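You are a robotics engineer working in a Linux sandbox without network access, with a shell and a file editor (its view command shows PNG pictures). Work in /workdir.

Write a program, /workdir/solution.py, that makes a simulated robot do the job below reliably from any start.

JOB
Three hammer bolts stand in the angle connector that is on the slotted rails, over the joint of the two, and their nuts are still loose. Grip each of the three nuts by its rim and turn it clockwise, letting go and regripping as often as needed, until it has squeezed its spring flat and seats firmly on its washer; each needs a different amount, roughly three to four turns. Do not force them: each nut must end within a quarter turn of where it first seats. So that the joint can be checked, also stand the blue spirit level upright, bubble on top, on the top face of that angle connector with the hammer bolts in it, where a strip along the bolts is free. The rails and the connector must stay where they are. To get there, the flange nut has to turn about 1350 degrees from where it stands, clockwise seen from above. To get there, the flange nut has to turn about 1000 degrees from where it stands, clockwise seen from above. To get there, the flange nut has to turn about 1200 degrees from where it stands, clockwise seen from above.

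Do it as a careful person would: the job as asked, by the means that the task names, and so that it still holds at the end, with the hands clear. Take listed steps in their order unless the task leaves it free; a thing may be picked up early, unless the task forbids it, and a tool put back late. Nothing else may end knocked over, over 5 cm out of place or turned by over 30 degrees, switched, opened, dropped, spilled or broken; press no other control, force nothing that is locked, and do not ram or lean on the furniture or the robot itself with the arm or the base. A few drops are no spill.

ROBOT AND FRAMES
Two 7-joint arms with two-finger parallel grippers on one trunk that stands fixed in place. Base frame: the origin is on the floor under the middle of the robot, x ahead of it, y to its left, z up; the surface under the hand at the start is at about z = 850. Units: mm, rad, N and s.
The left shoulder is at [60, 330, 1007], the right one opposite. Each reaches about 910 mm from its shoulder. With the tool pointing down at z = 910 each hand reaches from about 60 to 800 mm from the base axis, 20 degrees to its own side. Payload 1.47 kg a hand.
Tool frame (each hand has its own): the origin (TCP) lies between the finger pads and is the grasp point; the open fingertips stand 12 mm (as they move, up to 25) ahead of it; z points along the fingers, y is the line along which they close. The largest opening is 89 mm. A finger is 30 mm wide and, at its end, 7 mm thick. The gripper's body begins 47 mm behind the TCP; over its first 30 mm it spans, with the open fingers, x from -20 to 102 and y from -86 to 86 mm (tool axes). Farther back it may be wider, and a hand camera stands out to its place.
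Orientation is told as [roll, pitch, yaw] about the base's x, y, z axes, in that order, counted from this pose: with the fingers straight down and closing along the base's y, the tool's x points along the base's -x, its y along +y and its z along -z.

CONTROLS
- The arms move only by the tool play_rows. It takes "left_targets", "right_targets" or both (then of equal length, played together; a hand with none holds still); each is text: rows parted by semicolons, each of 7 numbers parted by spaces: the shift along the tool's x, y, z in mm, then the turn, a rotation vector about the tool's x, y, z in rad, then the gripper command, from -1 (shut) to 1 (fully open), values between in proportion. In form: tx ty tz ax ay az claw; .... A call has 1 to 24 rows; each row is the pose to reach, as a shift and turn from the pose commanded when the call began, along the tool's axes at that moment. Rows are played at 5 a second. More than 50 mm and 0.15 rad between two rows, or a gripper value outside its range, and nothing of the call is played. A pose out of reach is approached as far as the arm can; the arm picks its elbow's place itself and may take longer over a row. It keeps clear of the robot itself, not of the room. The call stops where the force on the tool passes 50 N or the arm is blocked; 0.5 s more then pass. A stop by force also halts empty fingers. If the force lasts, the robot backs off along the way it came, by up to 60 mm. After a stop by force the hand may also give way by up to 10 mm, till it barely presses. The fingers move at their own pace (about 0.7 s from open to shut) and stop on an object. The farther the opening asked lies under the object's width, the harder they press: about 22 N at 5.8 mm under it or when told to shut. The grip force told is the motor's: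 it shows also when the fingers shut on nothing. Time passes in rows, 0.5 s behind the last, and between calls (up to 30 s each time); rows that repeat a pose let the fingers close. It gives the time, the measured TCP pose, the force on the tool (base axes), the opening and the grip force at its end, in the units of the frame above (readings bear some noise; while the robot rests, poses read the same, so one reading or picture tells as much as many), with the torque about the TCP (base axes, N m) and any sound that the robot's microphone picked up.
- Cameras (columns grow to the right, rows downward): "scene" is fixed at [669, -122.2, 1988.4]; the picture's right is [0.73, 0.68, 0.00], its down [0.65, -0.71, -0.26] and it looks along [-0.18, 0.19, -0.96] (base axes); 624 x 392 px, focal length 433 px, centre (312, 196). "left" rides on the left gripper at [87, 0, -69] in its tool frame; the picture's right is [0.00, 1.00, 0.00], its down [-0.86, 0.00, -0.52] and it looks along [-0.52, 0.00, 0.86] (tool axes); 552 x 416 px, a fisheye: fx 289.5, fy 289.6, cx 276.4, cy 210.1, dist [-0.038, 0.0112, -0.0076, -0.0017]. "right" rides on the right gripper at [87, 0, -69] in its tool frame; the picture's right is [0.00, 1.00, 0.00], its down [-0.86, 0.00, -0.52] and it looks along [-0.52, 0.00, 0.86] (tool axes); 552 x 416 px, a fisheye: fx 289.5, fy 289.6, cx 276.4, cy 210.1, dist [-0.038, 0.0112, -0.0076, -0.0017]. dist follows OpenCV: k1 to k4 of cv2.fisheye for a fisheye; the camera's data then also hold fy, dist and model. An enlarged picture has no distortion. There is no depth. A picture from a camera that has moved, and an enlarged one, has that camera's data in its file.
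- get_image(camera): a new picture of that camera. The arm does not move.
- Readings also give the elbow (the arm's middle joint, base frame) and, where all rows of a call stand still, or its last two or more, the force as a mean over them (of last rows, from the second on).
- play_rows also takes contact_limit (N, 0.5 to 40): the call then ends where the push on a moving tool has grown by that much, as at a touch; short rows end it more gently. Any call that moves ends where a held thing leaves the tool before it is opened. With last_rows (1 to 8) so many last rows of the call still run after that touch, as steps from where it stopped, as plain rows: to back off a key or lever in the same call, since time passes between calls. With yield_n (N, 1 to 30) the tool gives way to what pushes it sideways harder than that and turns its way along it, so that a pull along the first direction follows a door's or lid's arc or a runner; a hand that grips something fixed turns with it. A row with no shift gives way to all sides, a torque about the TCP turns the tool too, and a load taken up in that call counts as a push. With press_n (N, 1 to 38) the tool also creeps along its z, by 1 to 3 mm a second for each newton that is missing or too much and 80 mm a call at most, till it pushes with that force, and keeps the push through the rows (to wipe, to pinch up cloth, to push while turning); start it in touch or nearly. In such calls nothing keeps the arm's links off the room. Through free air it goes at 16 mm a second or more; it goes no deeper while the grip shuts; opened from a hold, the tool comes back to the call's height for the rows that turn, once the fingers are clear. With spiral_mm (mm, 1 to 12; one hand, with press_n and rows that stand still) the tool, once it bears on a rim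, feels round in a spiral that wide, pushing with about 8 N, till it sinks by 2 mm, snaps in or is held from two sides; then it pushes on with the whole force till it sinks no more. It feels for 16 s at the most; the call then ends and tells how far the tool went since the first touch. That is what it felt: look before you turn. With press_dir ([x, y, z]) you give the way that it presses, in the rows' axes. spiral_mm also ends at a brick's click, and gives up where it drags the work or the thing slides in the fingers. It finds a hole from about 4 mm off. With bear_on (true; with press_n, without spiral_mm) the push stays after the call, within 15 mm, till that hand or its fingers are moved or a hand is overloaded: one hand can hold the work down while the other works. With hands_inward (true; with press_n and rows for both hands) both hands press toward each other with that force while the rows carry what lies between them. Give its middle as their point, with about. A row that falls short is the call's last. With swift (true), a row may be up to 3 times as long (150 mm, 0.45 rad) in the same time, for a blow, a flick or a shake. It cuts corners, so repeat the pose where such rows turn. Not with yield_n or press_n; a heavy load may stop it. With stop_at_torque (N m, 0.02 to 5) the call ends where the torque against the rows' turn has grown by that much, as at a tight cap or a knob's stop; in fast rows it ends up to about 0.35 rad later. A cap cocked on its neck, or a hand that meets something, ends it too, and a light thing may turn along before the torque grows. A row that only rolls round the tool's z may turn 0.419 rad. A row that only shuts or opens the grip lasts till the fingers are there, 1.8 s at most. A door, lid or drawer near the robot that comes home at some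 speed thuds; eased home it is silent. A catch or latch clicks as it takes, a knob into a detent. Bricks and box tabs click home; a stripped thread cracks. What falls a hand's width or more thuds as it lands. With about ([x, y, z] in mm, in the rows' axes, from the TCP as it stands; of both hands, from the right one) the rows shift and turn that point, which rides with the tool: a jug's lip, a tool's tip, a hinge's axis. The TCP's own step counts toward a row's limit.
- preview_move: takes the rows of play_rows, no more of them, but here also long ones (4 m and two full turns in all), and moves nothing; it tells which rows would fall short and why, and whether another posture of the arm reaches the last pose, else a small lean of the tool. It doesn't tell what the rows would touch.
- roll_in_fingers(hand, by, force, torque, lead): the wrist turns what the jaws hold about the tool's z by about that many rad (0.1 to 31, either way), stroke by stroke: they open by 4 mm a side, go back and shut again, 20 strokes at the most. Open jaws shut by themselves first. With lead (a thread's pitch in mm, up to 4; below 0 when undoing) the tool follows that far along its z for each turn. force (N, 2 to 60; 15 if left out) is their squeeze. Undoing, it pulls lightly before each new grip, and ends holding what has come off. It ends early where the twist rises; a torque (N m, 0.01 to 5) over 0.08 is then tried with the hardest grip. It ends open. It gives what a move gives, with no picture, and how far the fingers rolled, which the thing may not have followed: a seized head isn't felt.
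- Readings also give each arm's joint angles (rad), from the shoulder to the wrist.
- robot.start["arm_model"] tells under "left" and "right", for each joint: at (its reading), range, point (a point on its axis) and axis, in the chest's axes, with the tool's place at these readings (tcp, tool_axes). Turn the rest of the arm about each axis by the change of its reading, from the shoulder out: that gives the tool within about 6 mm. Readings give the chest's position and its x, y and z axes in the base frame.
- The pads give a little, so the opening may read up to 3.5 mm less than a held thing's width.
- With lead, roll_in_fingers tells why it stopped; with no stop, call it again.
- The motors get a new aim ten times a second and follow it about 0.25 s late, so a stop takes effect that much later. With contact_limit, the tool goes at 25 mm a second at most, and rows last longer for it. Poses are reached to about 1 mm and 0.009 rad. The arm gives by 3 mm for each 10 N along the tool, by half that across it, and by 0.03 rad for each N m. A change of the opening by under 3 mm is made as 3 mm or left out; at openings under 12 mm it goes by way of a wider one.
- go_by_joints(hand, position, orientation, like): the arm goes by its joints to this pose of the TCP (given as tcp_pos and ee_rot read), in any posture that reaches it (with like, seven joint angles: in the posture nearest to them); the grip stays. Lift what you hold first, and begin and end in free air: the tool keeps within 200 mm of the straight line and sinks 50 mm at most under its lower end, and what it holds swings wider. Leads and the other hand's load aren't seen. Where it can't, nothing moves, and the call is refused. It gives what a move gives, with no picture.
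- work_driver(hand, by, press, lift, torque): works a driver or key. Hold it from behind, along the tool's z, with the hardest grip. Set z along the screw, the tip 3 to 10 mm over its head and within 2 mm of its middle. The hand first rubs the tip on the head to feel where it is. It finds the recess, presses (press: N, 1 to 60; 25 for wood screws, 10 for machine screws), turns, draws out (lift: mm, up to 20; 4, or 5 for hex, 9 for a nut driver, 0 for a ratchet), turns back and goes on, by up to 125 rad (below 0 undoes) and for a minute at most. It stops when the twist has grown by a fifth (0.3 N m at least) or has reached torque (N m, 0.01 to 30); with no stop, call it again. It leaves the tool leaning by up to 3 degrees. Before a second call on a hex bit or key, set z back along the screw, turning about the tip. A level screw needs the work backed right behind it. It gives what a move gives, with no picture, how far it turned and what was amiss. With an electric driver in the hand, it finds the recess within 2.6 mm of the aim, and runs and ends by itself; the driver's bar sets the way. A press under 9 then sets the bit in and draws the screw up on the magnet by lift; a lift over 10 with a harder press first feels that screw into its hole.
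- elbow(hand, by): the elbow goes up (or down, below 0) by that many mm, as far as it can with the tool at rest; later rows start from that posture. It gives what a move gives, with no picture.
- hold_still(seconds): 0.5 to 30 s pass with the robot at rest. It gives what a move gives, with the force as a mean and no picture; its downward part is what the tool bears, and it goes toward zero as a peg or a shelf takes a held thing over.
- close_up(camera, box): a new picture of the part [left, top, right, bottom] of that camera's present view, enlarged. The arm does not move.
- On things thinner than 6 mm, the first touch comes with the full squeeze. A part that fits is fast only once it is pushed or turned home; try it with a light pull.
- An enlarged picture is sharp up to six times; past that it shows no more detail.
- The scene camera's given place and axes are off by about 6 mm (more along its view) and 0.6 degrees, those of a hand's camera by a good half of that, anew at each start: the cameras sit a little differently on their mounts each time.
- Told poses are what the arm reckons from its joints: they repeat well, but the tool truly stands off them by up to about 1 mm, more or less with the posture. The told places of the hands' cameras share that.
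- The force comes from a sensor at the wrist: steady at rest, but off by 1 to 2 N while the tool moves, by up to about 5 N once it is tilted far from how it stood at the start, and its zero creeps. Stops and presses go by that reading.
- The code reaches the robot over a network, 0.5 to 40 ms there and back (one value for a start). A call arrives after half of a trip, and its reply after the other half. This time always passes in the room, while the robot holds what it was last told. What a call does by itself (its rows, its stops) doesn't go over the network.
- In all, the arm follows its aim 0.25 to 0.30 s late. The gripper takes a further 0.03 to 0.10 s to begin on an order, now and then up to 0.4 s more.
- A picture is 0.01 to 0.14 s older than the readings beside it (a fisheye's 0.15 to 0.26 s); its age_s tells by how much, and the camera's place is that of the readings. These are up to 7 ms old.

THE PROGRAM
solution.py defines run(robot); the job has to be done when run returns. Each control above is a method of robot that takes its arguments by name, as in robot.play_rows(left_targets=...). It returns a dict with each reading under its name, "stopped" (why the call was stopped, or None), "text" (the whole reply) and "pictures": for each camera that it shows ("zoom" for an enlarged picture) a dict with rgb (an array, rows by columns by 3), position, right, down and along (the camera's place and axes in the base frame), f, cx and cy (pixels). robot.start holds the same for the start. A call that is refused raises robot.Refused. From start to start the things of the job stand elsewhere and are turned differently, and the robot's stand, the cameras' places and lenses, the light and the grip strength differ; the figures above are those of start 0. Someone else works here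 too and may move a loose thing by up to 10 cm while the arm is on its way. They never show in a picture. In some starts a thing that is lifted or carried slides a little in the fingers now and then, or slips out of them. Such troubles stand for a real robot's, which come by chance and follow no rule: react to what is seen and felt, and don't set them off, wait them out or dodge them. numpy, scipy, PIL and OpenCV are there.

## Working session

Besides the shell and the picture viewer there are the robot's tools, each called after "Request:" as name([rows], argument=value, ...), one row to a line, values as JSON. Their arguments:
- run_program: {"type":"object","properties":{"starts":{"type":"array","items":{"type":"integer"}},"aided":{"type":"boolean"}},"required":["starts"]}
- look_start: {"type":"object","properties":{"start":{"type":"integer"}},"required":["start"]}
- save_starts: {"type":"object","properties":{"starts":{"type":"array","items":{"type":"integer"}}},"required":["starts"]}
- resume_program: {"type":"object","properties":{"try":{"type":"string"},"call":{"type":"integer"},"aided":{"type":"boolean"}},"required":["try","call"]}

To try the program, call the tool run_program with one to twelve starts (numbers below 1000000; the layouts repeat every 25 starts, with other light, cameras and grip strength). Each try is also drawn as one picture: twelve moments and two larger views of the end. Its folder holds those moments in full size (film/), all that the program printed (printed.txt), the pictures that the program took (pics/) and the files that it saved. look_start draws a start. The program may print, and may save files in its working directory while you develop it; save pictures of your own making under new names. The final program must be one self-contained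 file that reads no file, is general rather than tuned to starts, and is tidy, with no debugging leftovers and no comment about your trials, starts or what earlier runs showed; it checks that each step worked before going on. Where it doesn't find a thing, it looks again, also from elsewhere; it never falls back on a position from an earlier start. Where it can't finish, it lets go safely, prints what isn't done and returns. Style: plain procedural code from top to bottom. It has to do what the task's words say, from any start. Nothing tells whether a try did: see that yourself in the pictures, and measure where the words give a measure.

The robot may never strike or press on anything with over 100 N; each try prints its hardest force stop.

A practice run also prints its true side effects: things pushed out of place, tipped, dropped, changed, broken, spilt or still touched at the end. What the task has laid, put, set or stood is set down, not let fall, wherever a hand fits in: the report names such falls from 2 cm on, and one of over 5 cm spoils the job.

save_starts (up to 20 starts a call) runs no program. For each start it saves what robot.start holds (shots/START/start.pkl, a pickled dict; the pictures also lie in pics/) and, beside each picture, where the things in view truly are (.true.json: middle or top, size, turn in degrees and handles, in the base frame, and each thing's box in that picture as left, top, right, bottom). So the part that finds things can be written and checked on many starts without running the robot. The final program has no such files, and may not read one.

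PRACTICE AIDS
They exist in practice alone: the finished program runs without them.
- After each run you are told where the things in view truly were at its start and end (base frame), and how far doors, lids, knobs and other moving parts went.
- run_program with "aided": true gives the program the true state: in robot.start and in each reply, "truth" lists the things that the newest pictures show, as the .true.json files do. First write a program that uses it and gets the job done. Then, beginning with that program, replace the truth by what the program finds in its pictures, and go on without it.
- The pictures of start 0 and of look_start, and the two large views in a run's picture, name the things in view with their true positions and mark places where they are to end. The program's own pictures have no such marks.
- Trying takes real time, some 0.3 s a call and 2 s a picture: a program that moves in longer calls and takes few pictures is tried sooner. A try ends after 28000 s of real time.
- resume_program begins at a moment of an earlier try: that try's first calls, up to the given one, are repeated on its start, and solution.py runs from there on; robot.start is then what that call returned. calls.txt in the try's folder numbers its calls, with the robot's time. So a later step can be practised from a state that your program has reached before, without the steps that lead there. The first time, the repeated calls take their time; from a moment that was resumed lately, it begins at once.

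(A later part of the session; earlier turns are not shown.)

View /workdir/view/scene0.png

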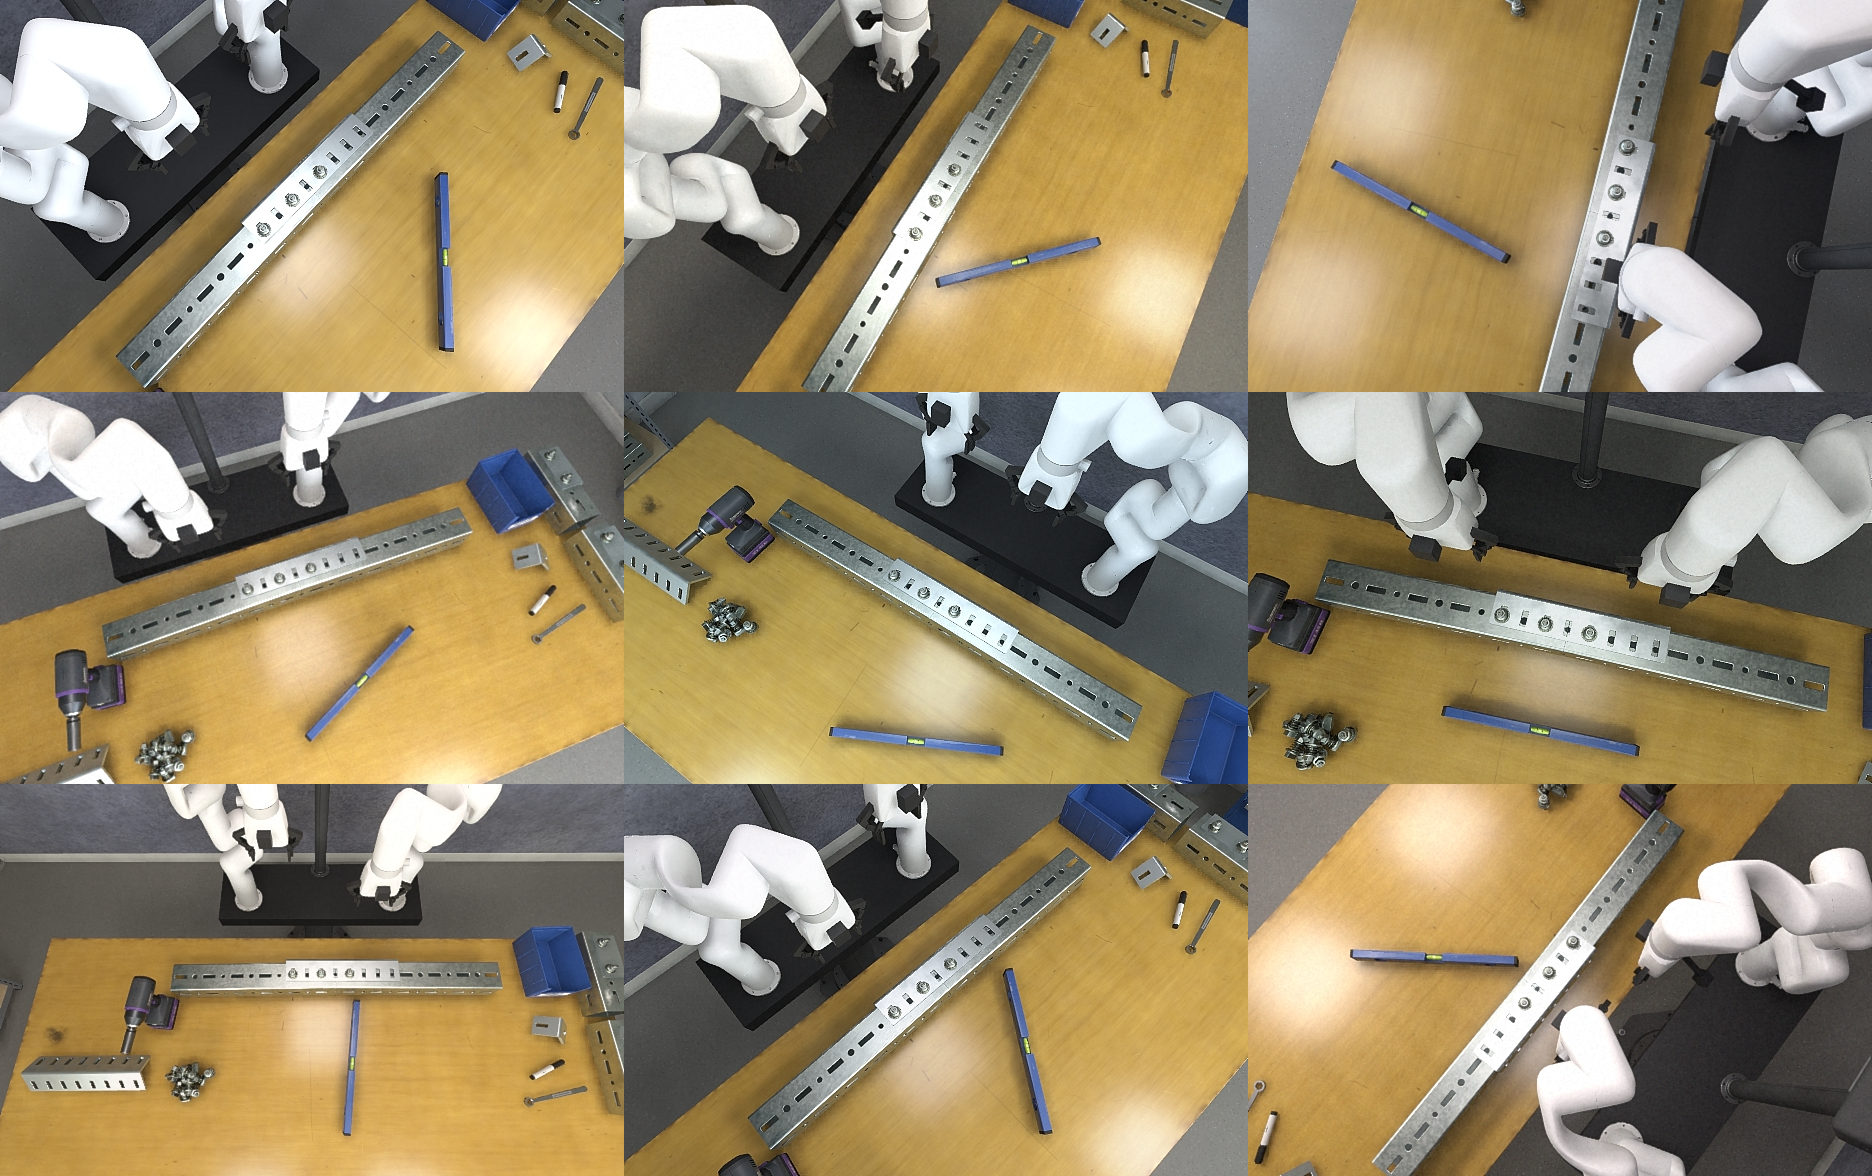

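View /workdir/view/scene9.png

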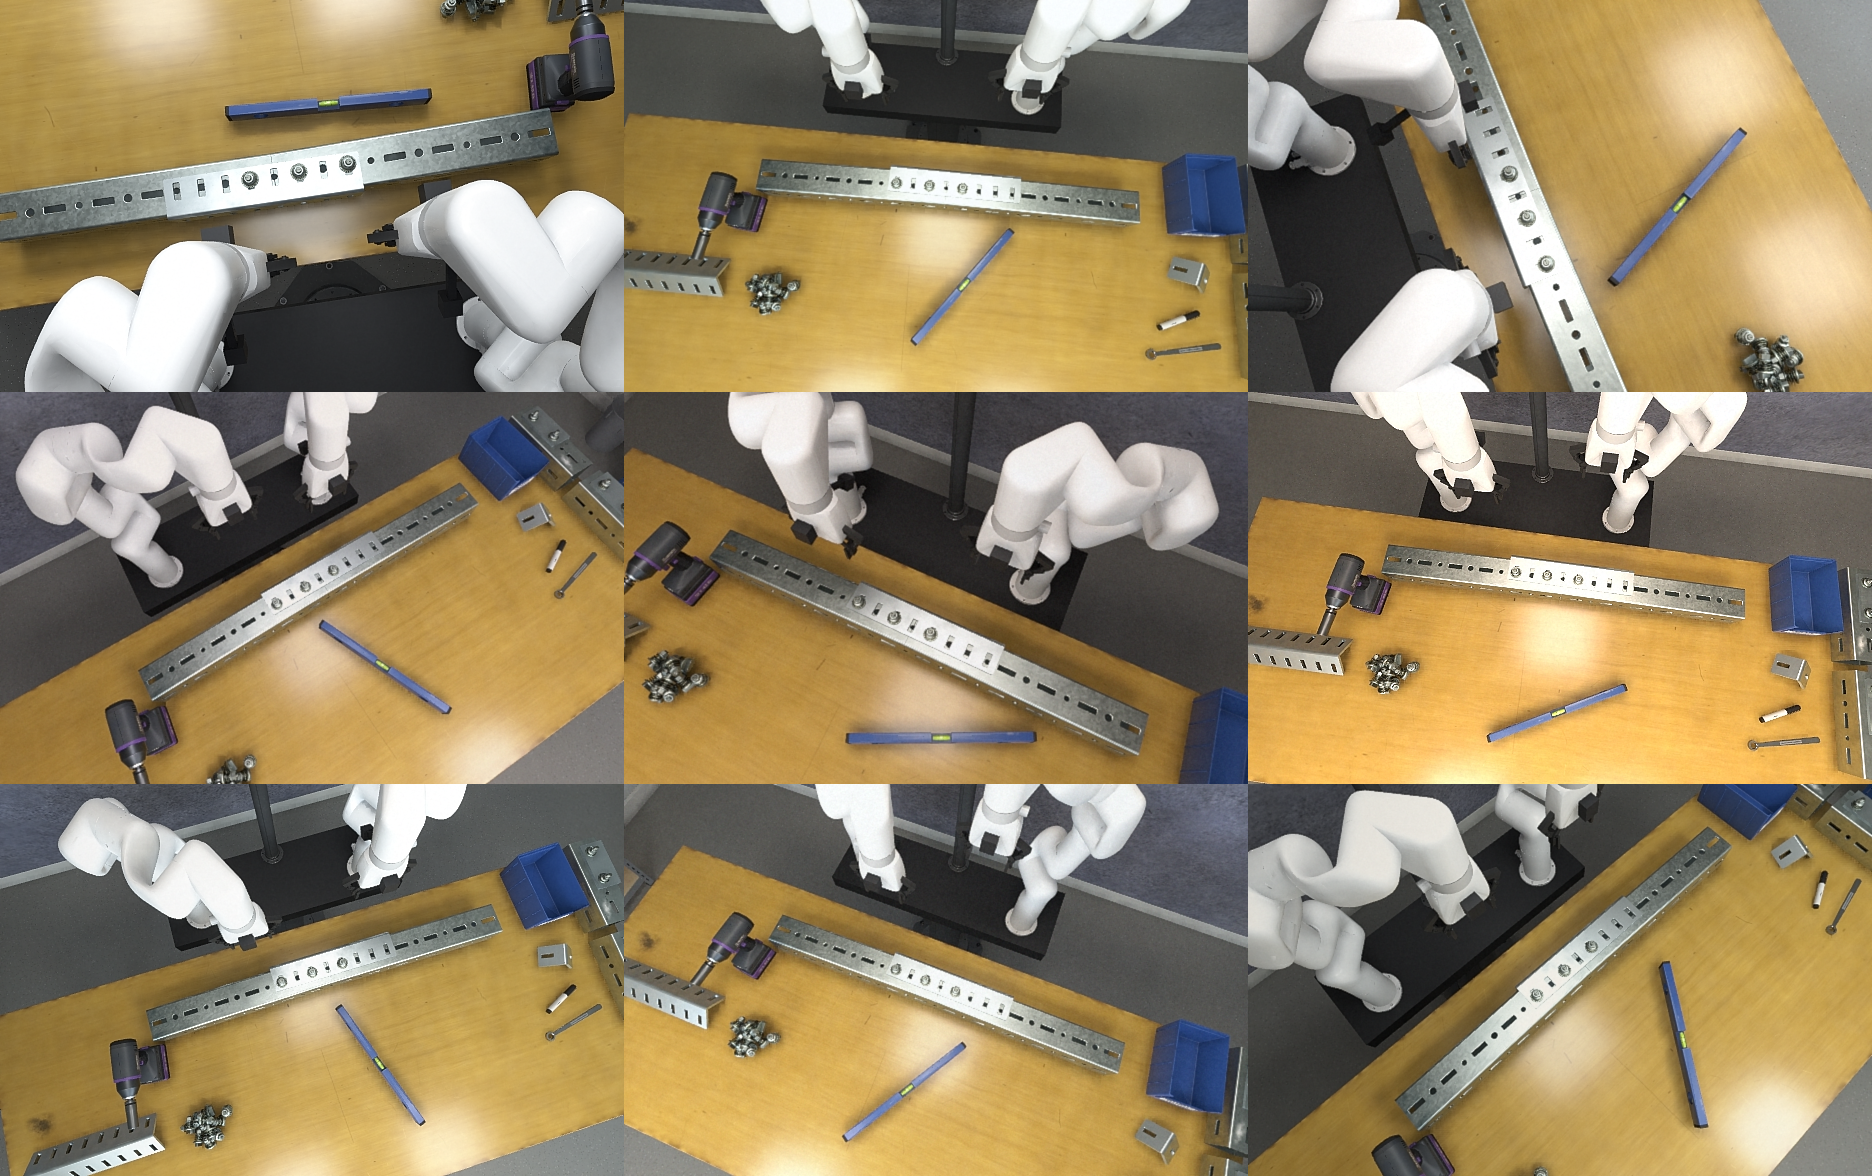

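View /workdir/view/scene18.png

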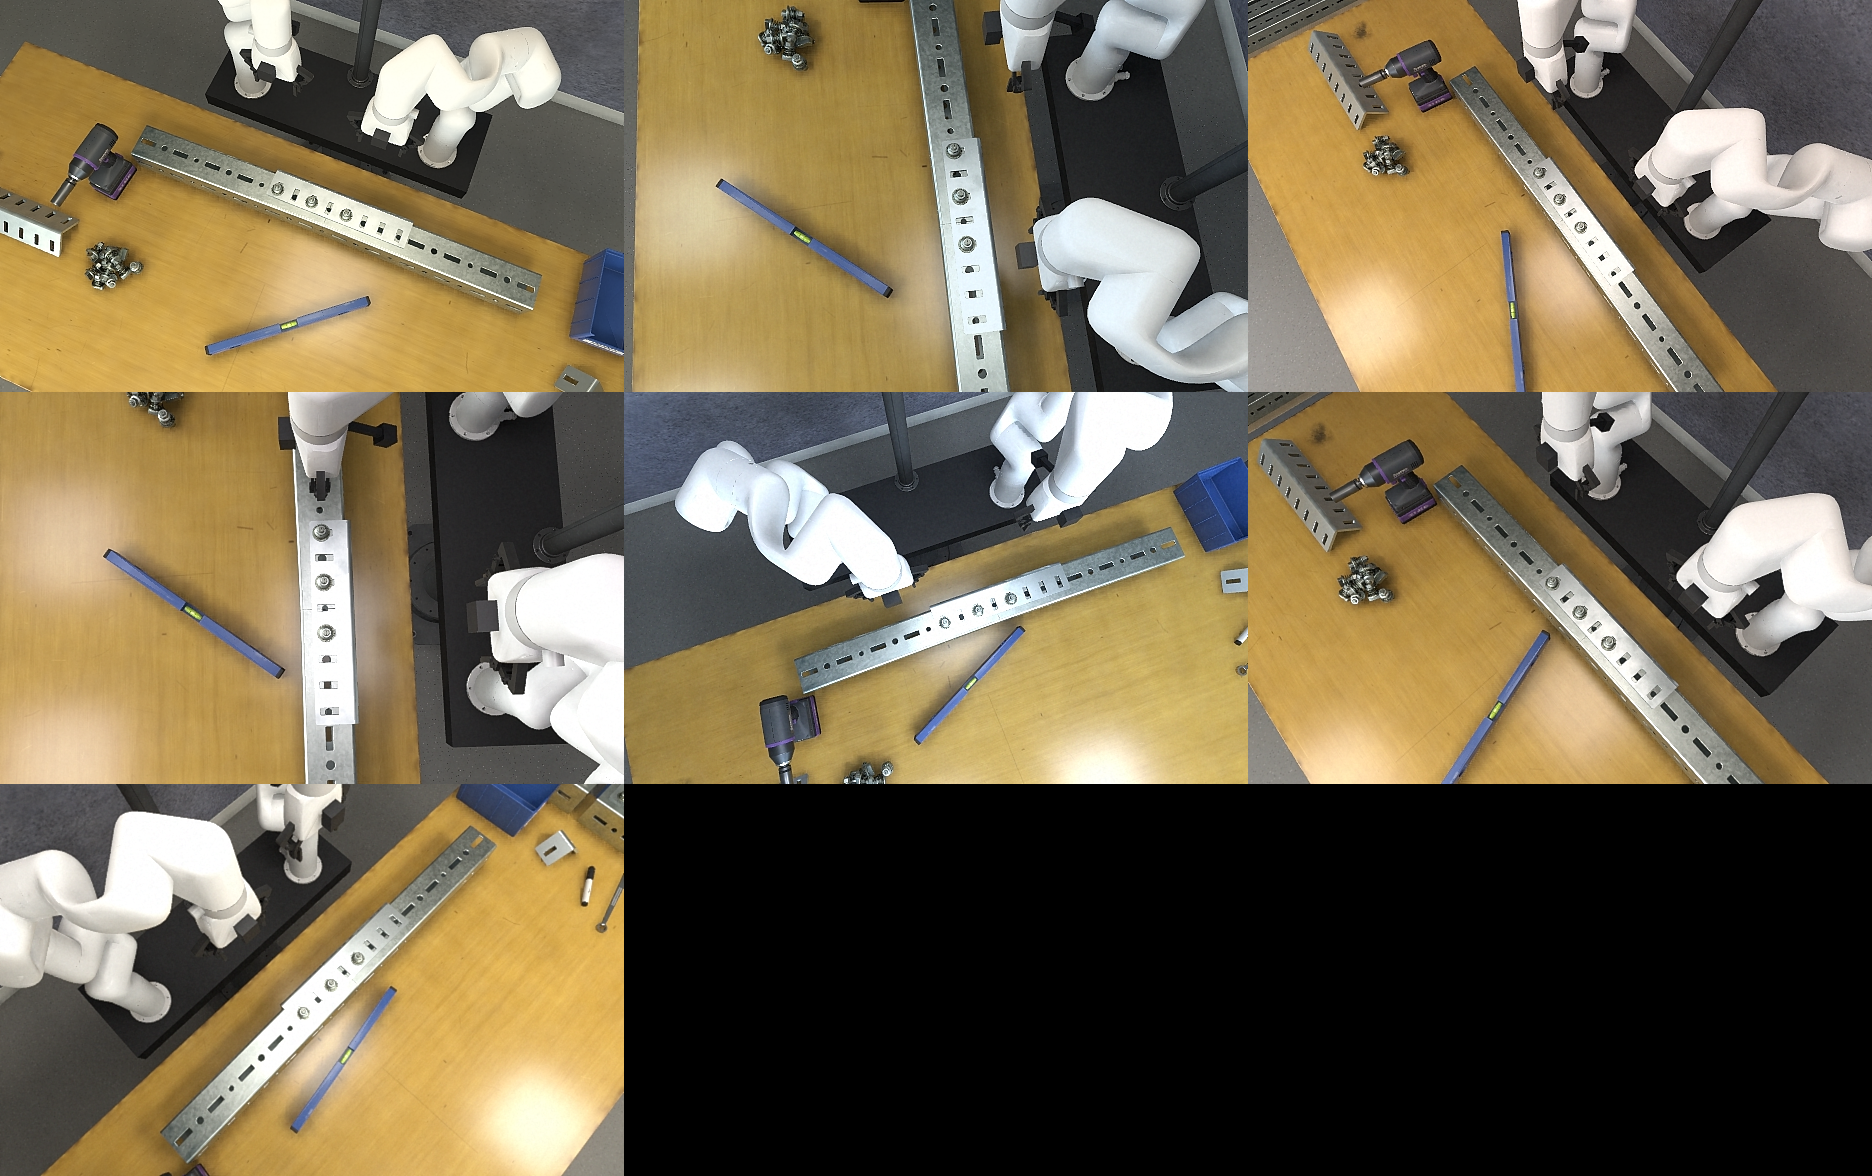

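```bash
cd /workdir; cat > lib0.py <<'EOF'
import numpy as np, cv2
from scipy.spatial.transform import Rotation as Rot

R0 = np.diag([-1.0, 1.0, -1.0])
S = {}
def tool_R(rpy):
    return Rot.from_euler('xyz', rpy).as_matrix() @ R0
def init(robot):
    S['r'] = robot.start
    for h in ('left','right'):
        S[h] = dict(p=np.array(robot.start[h+'_tcp_pos'],float), R=tool_R(robot.start[h+'_ee_rot']), g=1.0)
def show(r,h,tag=''):
    print(tag, 't',r['time_s'], r[h+'_tcp_pos'], r[h+'_ee_rot'], 'F',r[h+'_contact_force'],'T',r[h+'_ft_torque'],'o',r[h+'_opening'],r[h+'_gripper_force'],'j',r[h+'_joint angles'],r['stopped'])
def move(robot,h,p=None,R=None,g=None,step=45,astep=0.14,**kw):
    s=S[h]
    p=s['p'] if p is None else np.array(p,float); R=s['R'] if R is None else R; g=s['g'] if g is None else g
    rv=Rot.from_matrix(s['R'].T@R).as_rotvec(); d=p-s['p']
    n=max(1,int(np.ceil(max(np.linalg.norm(d)/step,np.linalg.norm(rv)/astep))))
    p0,Rs=s['p'].copy(),s['R'].copy()
    k=0
    while k<n:
        m=min(24,n-k); rows=[]
        for i in range(k+1,k+m+1):
            pi=p0+d*i/n; Ri=Rs@Rot.from_rotvec(rv*i/n).as_matrix()
            t=s['R'].T@(pi-s['p']); a=Rot.from_matrix(s['R'].T@Ri).as_rotvec()
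            rows.append(' '.join('%.4f'%v for v in [*t,*a,g]))
        r=robot.play_rows(**{h+'_targets':';'.join(rows)},**kw)
        s['p'],s['R'],s['g']=pi,Ri,g
        k+=m
        if r['stopped']:
            s['p']=np.array(r[h+'_tcp_pos'],float); s['R']=tool_R(r[h+'_ee_rot']); break
    S['r']=r
    return r
EOF
cat lib0.py > solution.py; cat >> solution.py <<'EOF'
def run(robot):
    init(robot)
    T=robot.start['truth']
    print(T)
    T=T['things'] if isinstance(T,dict) else T
    nuts=sorted([t['centre'] for t in T if t['name']=='flange nut'],key=lambda c:c[1])
    h='right'
    r=move(robot,'left',[250,400,1250]); print(r['text']); print(r['pictures'].keys())
    n=np.array(nuts[1],float)
    r=move(robot,h,n+[0,0,120]); show(r,h)
    robot.get_image(camera=h)
    r=move(robot,h,n+[0,0,40]); show(r,h)
    r=robot.get_image(camera=h); print(r['text'])
    r=robot.close_up(camera=h,box=[226,170,326,270]); print(r['text']); print({k:v for k,v in r['pictures']['zoom'].items() if k!='rgb'}, r['pictures']['zoom']['rgb'].shape)
    r=move(robot,h,n+[60,0,60]); show(r,h)
    robot.get_image(camera=h)
    r=move(robot,h,n+[-60,0,60]); show(r,h)
    r=move(robot,h,n+[-60,0,60],tool_R([0,-0.7,0])); show(r,h)
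    robot.get_image(camera=h)
    r=robot.close_up(camera=h,box=[176,110,376,310])
    r=move(robot,h,n+[0,0,150],tool_R([0,0,0])); show(r,h)
    r=robot.get_image(camera='scene')
    r=robot.close_up(camera='scene',box=[240,110,380,250])
    r=robot.close_up(camera='scene',box=[380,160,520,360])
EOF
```

```text
(no output)
```

Request:
run_program(starts=[0], aided=true)

```text
start 0: the program ran to its end; ended at 13 s after 16 calls; force stops 0; side effects: none; picture: runs/003_start0/film.png
truly, at the start (base frame, mm): flange nut middle [453.0, -52.0, 975.0], turned to 700.0 degrees (shut 0.0, open 2051.0); flange nut middle [451.0, 48.0, 974.0], turned to 1050.0 degrees (shut 0.0, open 2051.0); flange nut middle [450.0, 148.0, 975.0], turned to 850.0 degrees (shut 0.0, open 2051.0); spirit level middle [821.0, 218.0, 876.0], turned 130.0 degrees; angle connector middle [434.0, 123.0, 916.0], turned 90.0 degrees; sprung washer middle [453.0, -52.0, 961.0], slid to 8.0 (shut 0.0, open 18.0); hammer bolt middle [453.0, -52.0, 965.0], turned 91.0 degrees; sprung washer middle [451.0, 48.0, 961.0], slid to 8.0 (shut 0.0, open 18.0); hammer bolt middle [451.0, 48.0, 965.0], turned 91.0 degrees; sprung washer middle [450.0, 148.0, 961.0], slid to 8.0 (shut 0.0, open 18.0); hammer bolt middle [450.0, 148.0, 965.0], turned 90.0 degrees; slotted rail middle [455.0, -192.0, 900.0], turned 91.0 degrees
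truly, at the end (base frame, mm): flange nut middle [453.0, -52.0, 975.0], turned to 700.0 degrees (shut 0.0, open 2051.0); flange nut middle [451.0, 48.0, 974.0], turned to 1050.0 degrees (shut 0.0, open 2051.0); flange nut middle [450.0, 148.0, 975.0], turned to 850.0 degrees (shut 0.0, open 2051.0); spirit level middle [821.0, 218.0, 876.0], turned 130.0 degrees; angle connector middle [434.0, 123.0, 916.0], turned 90.0 degrees; sprung washer middle [451.0, 48.0, 961.0], slid to 8.0 (shut 0.0, open 18.0); hammer bolt middle [451.0, 48.0, 965.0], turned 91.0 degrees; sprung washer middle [453.0, -52.0, 961.0], slid to 8.0 (shut 0.0, open 18.0); sprung washer middle [450.0, 148.0, 961.0], slid to 8.0 (shut 0.0, open 18.0); hammer bolt middle [453.0, -52.0, 965.0], turned 91.0 degrees; hammer bolt middle [450.0, 148.0, 965.0], turned 90.0 degrees; slotted rail middle [455.0, -192.0, 900.0], turned 91.0 degrees; slotted rail middle [450.0, 391.0, 900.0], turned 90.0 degrees
truly, parts that move: flange nut turns from 0 (shut) to 2051 (open) degrees: 700 at the start, 700 to 700 on the way, 700 at the end; flange nut turns from 0 (shut) to 2051 (open) degrees: 1050 at the start, 1050 to 1050 on the way, 1050 at the end; flange nut turns from 0 (shut) to 2051 (open) degrees: 850 at the start, 850 to 850 on the way, 850 at the end; sprung washer slides from 0 (shut) to 18 (open) mm: 8 at the start, 8 to 8 on the way, 8 at the end
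9.0, 991.0]}, {'name': 'sprung washer', 'centre': [450.0, 148.0, 961.0], 'moves': 'slides', 'axis': [0.0, 0.0, 1.0], 'now': 8.0, 'shut_open': [0.0, 18.0]}, {'name': 'hammer bolt', 'centre': [450.0, 148.0, 965.0], 'size': [34.0, 12.0, 52.0], 'yaw': 90.0, 'tilt': 0, 'foot_top_z': [939.0, 991.0]}, {'name': 'slotted rail', 'centre': [455.0, -192.0, 900.0], 'size': [582.0, 100.0, 100.0], 'yaw': 91.0, 'tilt': 0, 'foot_top_z': [850.0, 950.0]}]
time_s: 1.8
left_tcp_pos: [249.9, 400.6, 1249.9]
left_ee_rot: [-0.002, 0.002, 0.0]
left_contact_force: [0.1, -0.1, -0.4]
left_ft_torque: [0.02, 0.02, 0.01]
left_opening: 88.8
left_gripper_force: 0.0
left_joint angles: [0.923, -0.876, -0.403, 1.716, -0.384, 2.222, -2.724]
left_elbow: [-40.9, 497.0, 1232.0]
right_tcp_pos: [312.3, -71.8, 1287.0]
right_ee_rot: [0.002, 0.0, 0.0]
right_contact_force: [-0.3, 0.0, -0.2]
right_ft_torque: [-0.01, -0.06, 0.0]
right_opening: 88.8
right_gripper_force: 0.0
right_joint angles: [0.682, -0.113, 0.098, 1.194, 0.012, 2.061, -2.356]
right_elbow: [70.9, -314.2, 1303.7]
left joints allow a turn about the tool's z of: [1.222, -6.283]
chest position: [-0.1, -0.2, 1007.0]
chest axes: [[1.0, 0.0, 0.0], [0.0, 1.0, 0.0001], [0.0, -0.0001, 1.0]]
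dict_keys([])
 t 4.4 [450.7, 47.5, 1096.3] [0.002, 0.0, 0.0] F [0.2, -0.1, -0.2] T [0.0, 0.03, 0.0] o 88.8 0.1 j [0.674, 0.246, 0.115, 1.365, -0.028, 1.532, -2.354] None
 t 6.2 [451.1, 48.5, 1014.3] [0.0, 0.0, 0.0] F [0.1, -0.1, 0.0] T [0.01, 0.02, -0.01] o 88.8 0.0 j [0.66, 0.23, 0.126, 1.62, -0.03, 1.293, -2.353] None
taken
5.37 times; it has an f, cx and cy of its own
{'position': array([ 364.5,   50.1, 1083.3]), 'right': array([7.e-04, 1.e+00, 8.e-04]), 'down': array([ 0.8554, -0.0011,  0.5181]), 'along': array([ 5.181e-01,  4.000e-04, -8.554e-01]), 'f': 1553.9, 'cx': 278.0, 'cy': 220.4, 'age_s': 0.204} (552, 552, 3)
 t 7.2 [512.2, 47.7, 1034.9] [0.0, 0.002, 0.0] F [-0.1, 0.1, -0.2] T [-0.01, -0.02, 0.0] o 88.8 0.0 j [0.616, 0.403, 0.108, 1.318, -0.042, 1.422, -2.421] None
 t 8.4 [390.8, 47.9, 1034.4] [0.002, -0.003, -0.002] F [0.1, 0.0, -0.3] T [-0.02, 0.02, -0.01] o 88.8 0.0 j [0.677, 0.079, 0.182, 1.758, -0.016, 1.306, -2.278] None
 t 10.1 [391.3, 47.8, 1035.0] [0.004, -0.703, -0.003] F [-0.2, 0.3, -0.1] T [-0.03, -0.03, -0.03] o 88.8 0.1 j [0.712, -0.175, 0.325, 2.206, -0.744, 0.855, -1.665] None
 t 12.7 [450.7, 46.9, 1123.9] [0.002, 0.003, 0.0] F [0.1, 0.1, -0.2] T [-0.03, 0.01, 0.0] o 88.8 0.0 j [0.63, 0.276, 0.176, 1.244, -0.045, 1.627, -2.346] None
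```

```bash
cd /workdir; ls -R runs/003_start0; cat runs/003_start0/calls.txt | cut -c1-200
```

```text
runs/003_start0:
calls.txt
film
film.png
pics
printed.txt
solution.py

runs/003_start0/film:
00_0s.png
01_0s.png
02_6s.png
03_6s.png
04_6s.png
05_13s.png
06_13s.png
07_13s.png
08_13s.png
09_13s.png
10_13s.png
11_13s.png

runs/003_start0/pics:
000_left.json
000_left.png
000_right.json
000_right.png
000_scene.json
000_scene.png
003_right.json
003_right.png
006_right.json
006_right.png
007_zoom.json
007_zoom.png
009_right.json
009_right.png
012_right.json
012_right.png
013_zoom.json
013_zoom.png
016_scene.json
016_scene.png
017_zoom.json
017_zoom.png
018_zoom.json
018_zoom.png
1 1.8 s play_rows
2 4.4 s play_rows
3 4.4 s get_image
4 6.2 s play_rows
5 6.2 s get_image
6 6.2 s close_up
7 7.2 s play_rows
8 7.2 s get_image
9 8.4 s play_rows
10 10.1 s play_rows
11 10.1 s get_image
12 10.2 s close_up
13 12.7 s play_rows
14 12.7 s get_image
15 12.7 s close_up
16 12.7 s close_up
```

View /workdir/runs/003_start0/film.png

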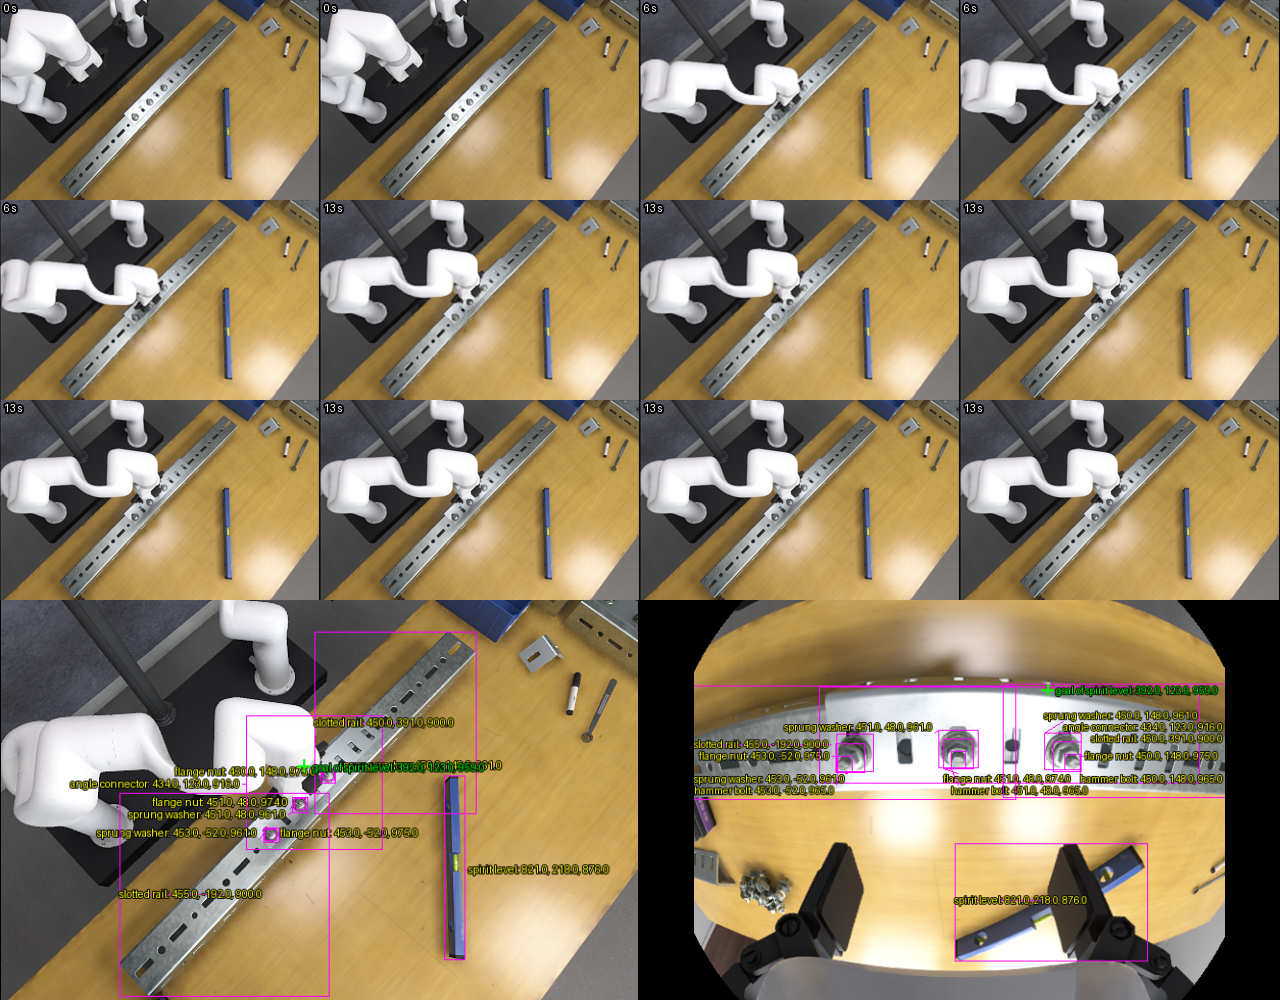

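```bash
cd /workdir; cat > mont.py <<'EOF'
import sys
from PIL import Image, ImageDraw
out=sys.argv[1]; cols=int(sys.argv[2]); fs=sys.argv[3:]
ims=[Image.open(f).convert('RGB') for f in fs]
w=max(i.width for i in ims); h=max(i.height for i in ims)
W=Image.new('RGB',(w*cols,h*((len(ims)+cols-1)//cols)))
for k,i in enumerate(ims):
    ImageDraw.Draw(i).text((3,3),fs[k][-34:],fill=(255,0,255))
    W.paste(i,(w*(k%cols),h*(k//cols)))
W.save(out)
EOF
P=runs/003_start0/pics; python3 mont.py view/a.png 3 $P/003_right.png $P/006_right.png $P/007_zoom.png $P/009_right.png $P/012_right.png $P/013_zoom.png $P/017_zoom.png $P/018_zoom.png
```

```text
(no output)
```

View /workdir/view/a.png

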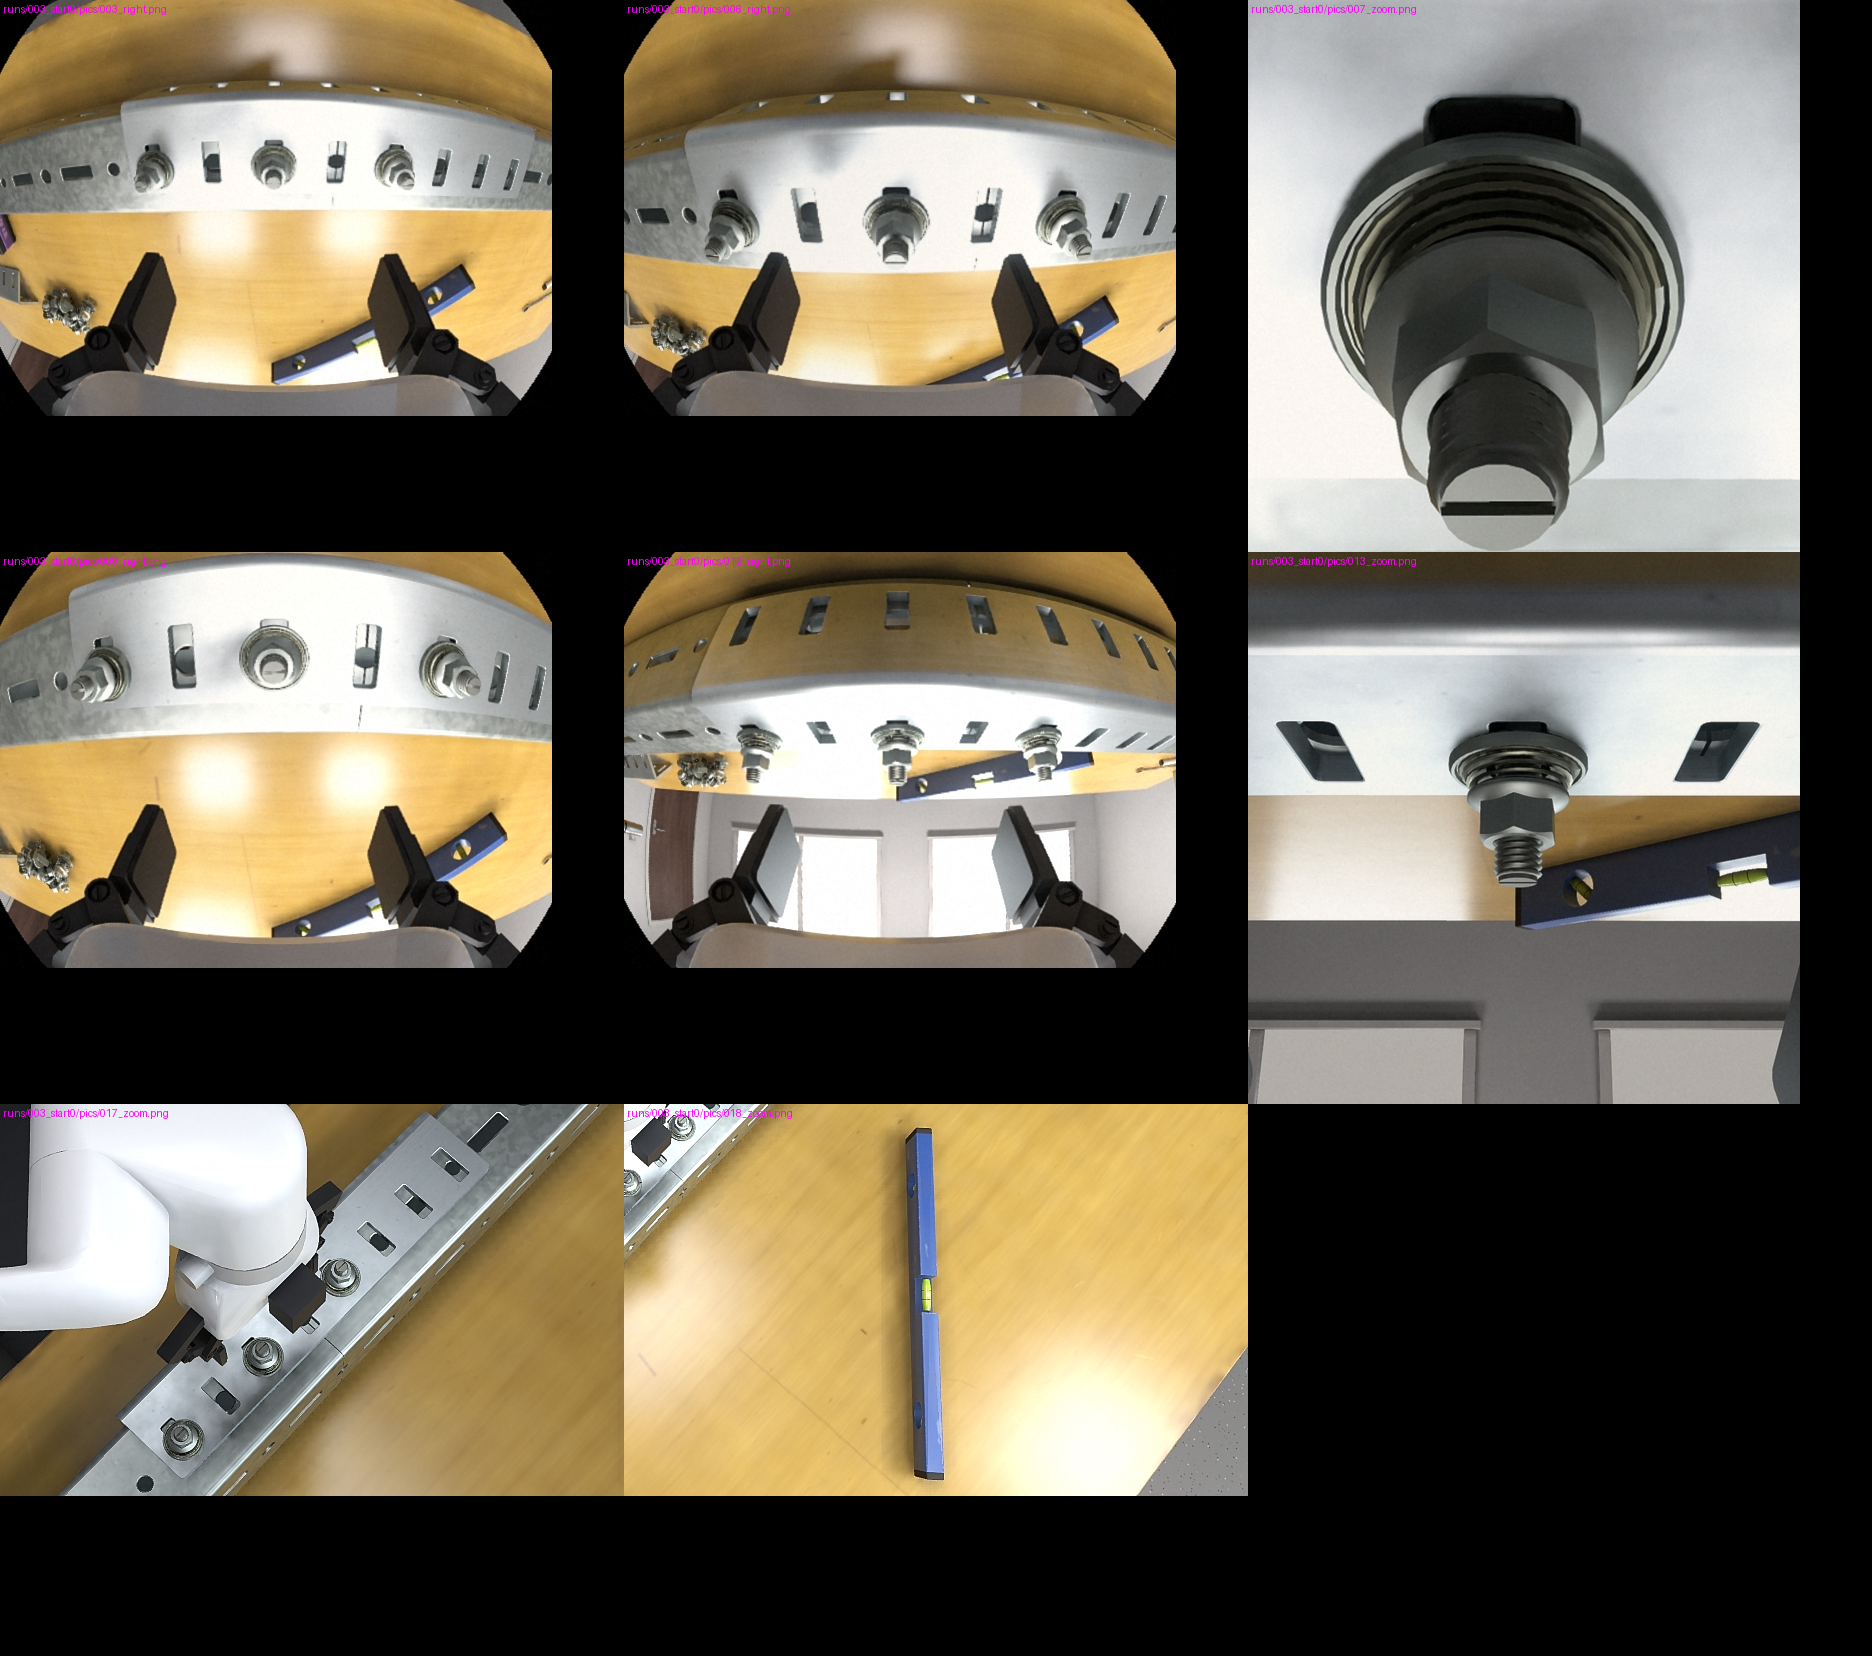

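```bash
cd /workdir; cat lib0.py > solution.py; cat >> solution.py <<'EOF'
def G(o): return o/89*2-1
def nutstate(r):
    return [(t['centre'],t['now']) for t in r.get('truth',[]) if t['name']=='flange nut']
def run(robot):
    init(robot)
    T=robot.start['truth']
    nuts=sorted([t['centre'] for t in T if t['name']=='flange nut'],key=lambda c:c[1])
    h='right'
    r=move(robot,'left',[250,400,1250])
    n=np.array(nuts[0],float)
    r=move(robot,h,n+[-38,50,120]); show(r,h)
    for o in (60,40,30,24,18,0):
        r=move(robot,h,[n[0]-38,n[1]+50,990],g=G(o)); r=move(robot,h); show(r,h,'above %d'%o)
        r=move(robot,h,[n[0]-38,n[1]+50,965],step=1.1,contact_limit=3); show(r,h,'touch %d'%o)
        print(r['text'][:200])
        r=move(robot,h,[n[0]-38,n[1]+50,990])
    r=move(robot,h,[n[0]-38,n[1]+50,1030],g=G(40))
    r=move(robot,h,[n[0],n[1],1030],g=G(40))
    for z in (1010,1006,1003,1000,998,996,994,992):
        r=move(robot,h,[n[0],n[1],z],g=G(40),contact_limit=5); show(r,h,'at %d'%z)
        r=move(robot,h,g=G(0)); r=move(robot,h); show(r,h,'  shut')
        if z in (1000,994):
            r=robot.close_up(camera=h,box=[206,170,346,310]); print(nutstate(r))
        r=move(robot,h,g=G(40))
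    r=move(robot,h,[n[0],n[1],998],g=G(40))
    for a in range(0,70,10):
        r=move(robot,h,R=tool_R([0,0,np.radians(a)]),g=G(40))
        r=move(robot,h,g=G(0)); r=move(robot,h); show(r,h,'  shut %d'%a)
        r=robot.get_image(camera=h); print(nutstate(r))
        r=move(robot,h,g=G(40))
    r=move(robot,h,[n[0],n[1],1050],g=G(40))
EOF
```

```text
(no output)
```

Request:
run_program(starts=[0], aided=true)

```text
start 0: the program ran to its end; ended at 97 s after 99 calls; force stops 0; side effects: none; picture: runs/004_start0/film.png
truly, at the start (base frame, mm): flange nut middle [453.0, -52.0, 975.0], turned to 700.0 degrees (shut 0.0, open 2051.0); flange nut middle [451.0, 48.0, 974.0], turned to 1050.0 degrees (shut 0.0, open 2051.0); flange nut middle [450.0, 148.0, 975.0], turned to 850.0 degrees (shut 0.0, open 2051.0); spirit level middle [821.0, 218.0, 876.0], turned 130.0 degrees; angle connector middle [434.0, 123.0, 916.0], turned 90.0 degrees; sprung washer middle [453.0, -52.0, 961.0], slid to 8.0 (shut 0.0, open 18.0); hammer bolt middle [453.0, -52.0, 965.0], turned 91.0 degrees; sprung washer middle [451.0, 48.0, 961.0], slid to 8.0 (shut 0.0, open 18.0); hammer bolt middle [451.0, 48.0, 965.0], turned 91.0 degrees; sprung washer middle [450.0, 148.0, 961.0], slid to 8.0 (shut 0.0, open 18.0); hammer bolt middle [450.0, 148.0, 965.0], turned 90.0 degrees; slotted rail middle [455.0, -192.0, 900.0], turned 91.0 degrees
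truly, at the end (base frame, mm): flange nut middle [453.0, -52.0, 975.0], turned to 710.0 degrees (shut 0.0, open 2051.0); flange nut middle [451.0, 48.0, 974.0], turned to 1050.0 degrees (shut 0.0, open 2051.0); flange nut middle [450.0, 148.0, 975.0], turned to 850.0 degrees (shut 0.0, open 2051.0); spirit level middle [821.0, 218.0, 876.0], turned 130.0 degrees; angle connector middle [434.0, 123.0, 916.0], turned 90.0 degrees; sprung washer middle [453.0, -52.0, 961.0], slid to 8.0 (shut 0.0, open 18.0); hammer bolt middle [453.0, -52.0, 965.0], turned 88.0 degrees; sprung washer middle [451.0, 48.0, 961.0], slid to 8.0 (shut 0.0, open 18.0); hammer bolt middle [451.0, 48.0, 965.0], turned 91.0 degrees; slotted rail middle [455.0, -192.0, 900.0], turned 91.0 degrees; sprung washer middle [450.0, 148.0, 961.0], slid to 8.0 (shut 0.0, open 18.0); hammer bolt middle [450.0, 148.0, 965.0], turned 90.0 degrees; slotted rail middle [450.0, 391.0, 900.0], turned 90.0 degrees
truly, parts that move: flange nut turns from 0 (shut) to 2051 (open) degrees: 700 at the start, 700 to 710 on the way, 710 at the end; flange nut turns from 0 (shut) to 2051 (open) degrees: 1050 at the start, 1050 to 1050 on the way, 1050 at the end; flange nut turns from 0 (shut) to 2051 (open) degrees: 850 at the start, 850 to 850 on the way, 850 at the end; sprung washer slides from 0 (shut) to 18 (open) mm: 8 at the start, 8 to 8 on the way, 8 at the end; flange nut turns from 0 (shut) to 2051 (open) degrees: 709 at the start, 709 to 709.8 on the way, 709.8 at the end; flange nut turns from 0 (shut) to 2051 (open) degrees: 709.8 at the start, 709.8 to 710 on the way, 710 at the end
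, -2.524] None
  shut t 62.0 [452.4, -52.1, 993.8] [0.0, -0.004, 0.0] F [0.0, -0.2, -0.3] T [-0.01, 0.01, -0.01] o 25.7 21.7 j [0.56, 0.019, 0.058, 1.943, -0.003, 1.176, -2.524] None
[([453.0, -52.0, 975.0], 709.8), ([451.0, 48.0, 974.0], 1050.0), ([450.0, 148.0, 975.0], 850.0)]
at 992 t 63.8 [452.6, -52.1, 991.5] [0.0, -0.004, 0.0] F [0.2, 0.1, -0.2] T [-0.01, 0.04, -0.01] o 39.6 0.0 j [0.559, 0.019, 0.058, 1.948, -0.003, 1.171, -2.524] None
  shut t 65.5 [452.6, -52.2, 991.5] [0.0, -0.004, 0.0] F [0.1, 0.1, -0.3] T [-0.01, 0.02, -0.01] o 25.7 21.8 j [0.559, 0.019, 0.058, 1.948, -0.003, 1.171, -2.524] None
  shut 0 t 70.2 [452.5, -52.1, 997.7] [0.0, -0.004, 0.0] F [0.1, 0.2, -0.4] T [0.01, 0.07, -0.03] o 17.5 22.2 j [0.559, 0.016, 0.059, 1.934, -0.003, 1.189, -2.524] None
[([453.0, -52.0, 975.0], 709.9), ([451.0, 48.0, 974.0], 1050.0), ([450.0, 148.0, 975.0], 850.0)]
  shut 10 t 73.9 [452.5, -52.1, 997.7] [0.0, -0.004, 0.171] F [0.3, 0.2, -0.4] T [0.0, 0.06, -0.02] o 19.2 22.4 j [0.555, 0.016, 0.061, 1.934, -0.002, 1.189, -2.695] None
[([453.0, -52.0, 975.0], 709.8), ([451.0, 48.0, 974.0], 1050.0), ([450.0, 148.0, 975.0], 850.0)]
  shut 20 t 77.9 [452.6, -52.2, 997.7] [0.0, -0.004, 0.351] F [0.2, 0.3, -0.6] T [0.01, 0.0, -0.02] o 20.4 22.0 j [0.552, 0.016, 0.065, 1.934, -0.002, 1.187, -2.876] None
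[([453.0, -52.0, 975.0], 709.7), ([451.0, 48.0, 974.0], 1050.0), ([450.0, 148.0, 975.0], 850.0)]
  shut 30 t 81.8 [452.7, -52.3, 997.8] [0.0, -0.003, 0.525] F [0.1, 0.3, -0.4] T [-0.01, 0.01, 0.0] o 20.4 21.5 j [0.548, 0.016, 0.068, 1.936, -0.002, 1.187, -3.051] None
[([453.0, -52.0, 975.0], 709.8), ([451.0, 48.0, 974.0], 1050.0), ([450.0, 148.0, 975.0], 850.0)]
  shut 40 t 87.7 [452.6, -52.0, 997.4] [0.004, -0.003, 0.701] F [-0.3, -0.1, -0.3] T [-0.02, 0.04, 0.0] o 20.4 21.3 j [-0.726, 0.784, 1.749, 1.878, -0.77, 1.471, -2.656] None
[([452.0, -52.0, 975.0], 709.8), ([451.0, 48.0, 974.0], 1050.0), ([450.0, 148.0, 975.0], 850.0)]
  shut 50 t 91.4 [452.4, -52.3, 997.2] [0.004, -0.003, 0.876] F [0.0, 0.2, -0.2] T [-0.01, 0.06, 0.02] o 19.2 22.0 j [-0.716, 0.819, 1.763, 1.874, -0.799, 1.496, -2.812] None
[([452.0, -52.0, 975.0], 710.0), ([451.0, 48.0, 974.0], 1050.0), ([450.0, 148.0, 975.0], 850.0)]
  shut 60 t 95.3 [452.5, -52.5, 997.0] [0.004, -0.003, 1.051] F [0.6, -0.4, -0.4] T [0.02, 0.07, 0.0] o 18.0 21.9 j [-0.707, 0.852, 1.777, 1.871, -0.827, 1.518, -2.969] None
[([453.0, -52.0, 975.0], 710.0), ([451.0, 48.0, 974.0], 1050.0), ([450.0, 148.0, 975.0], 850.0)]
```

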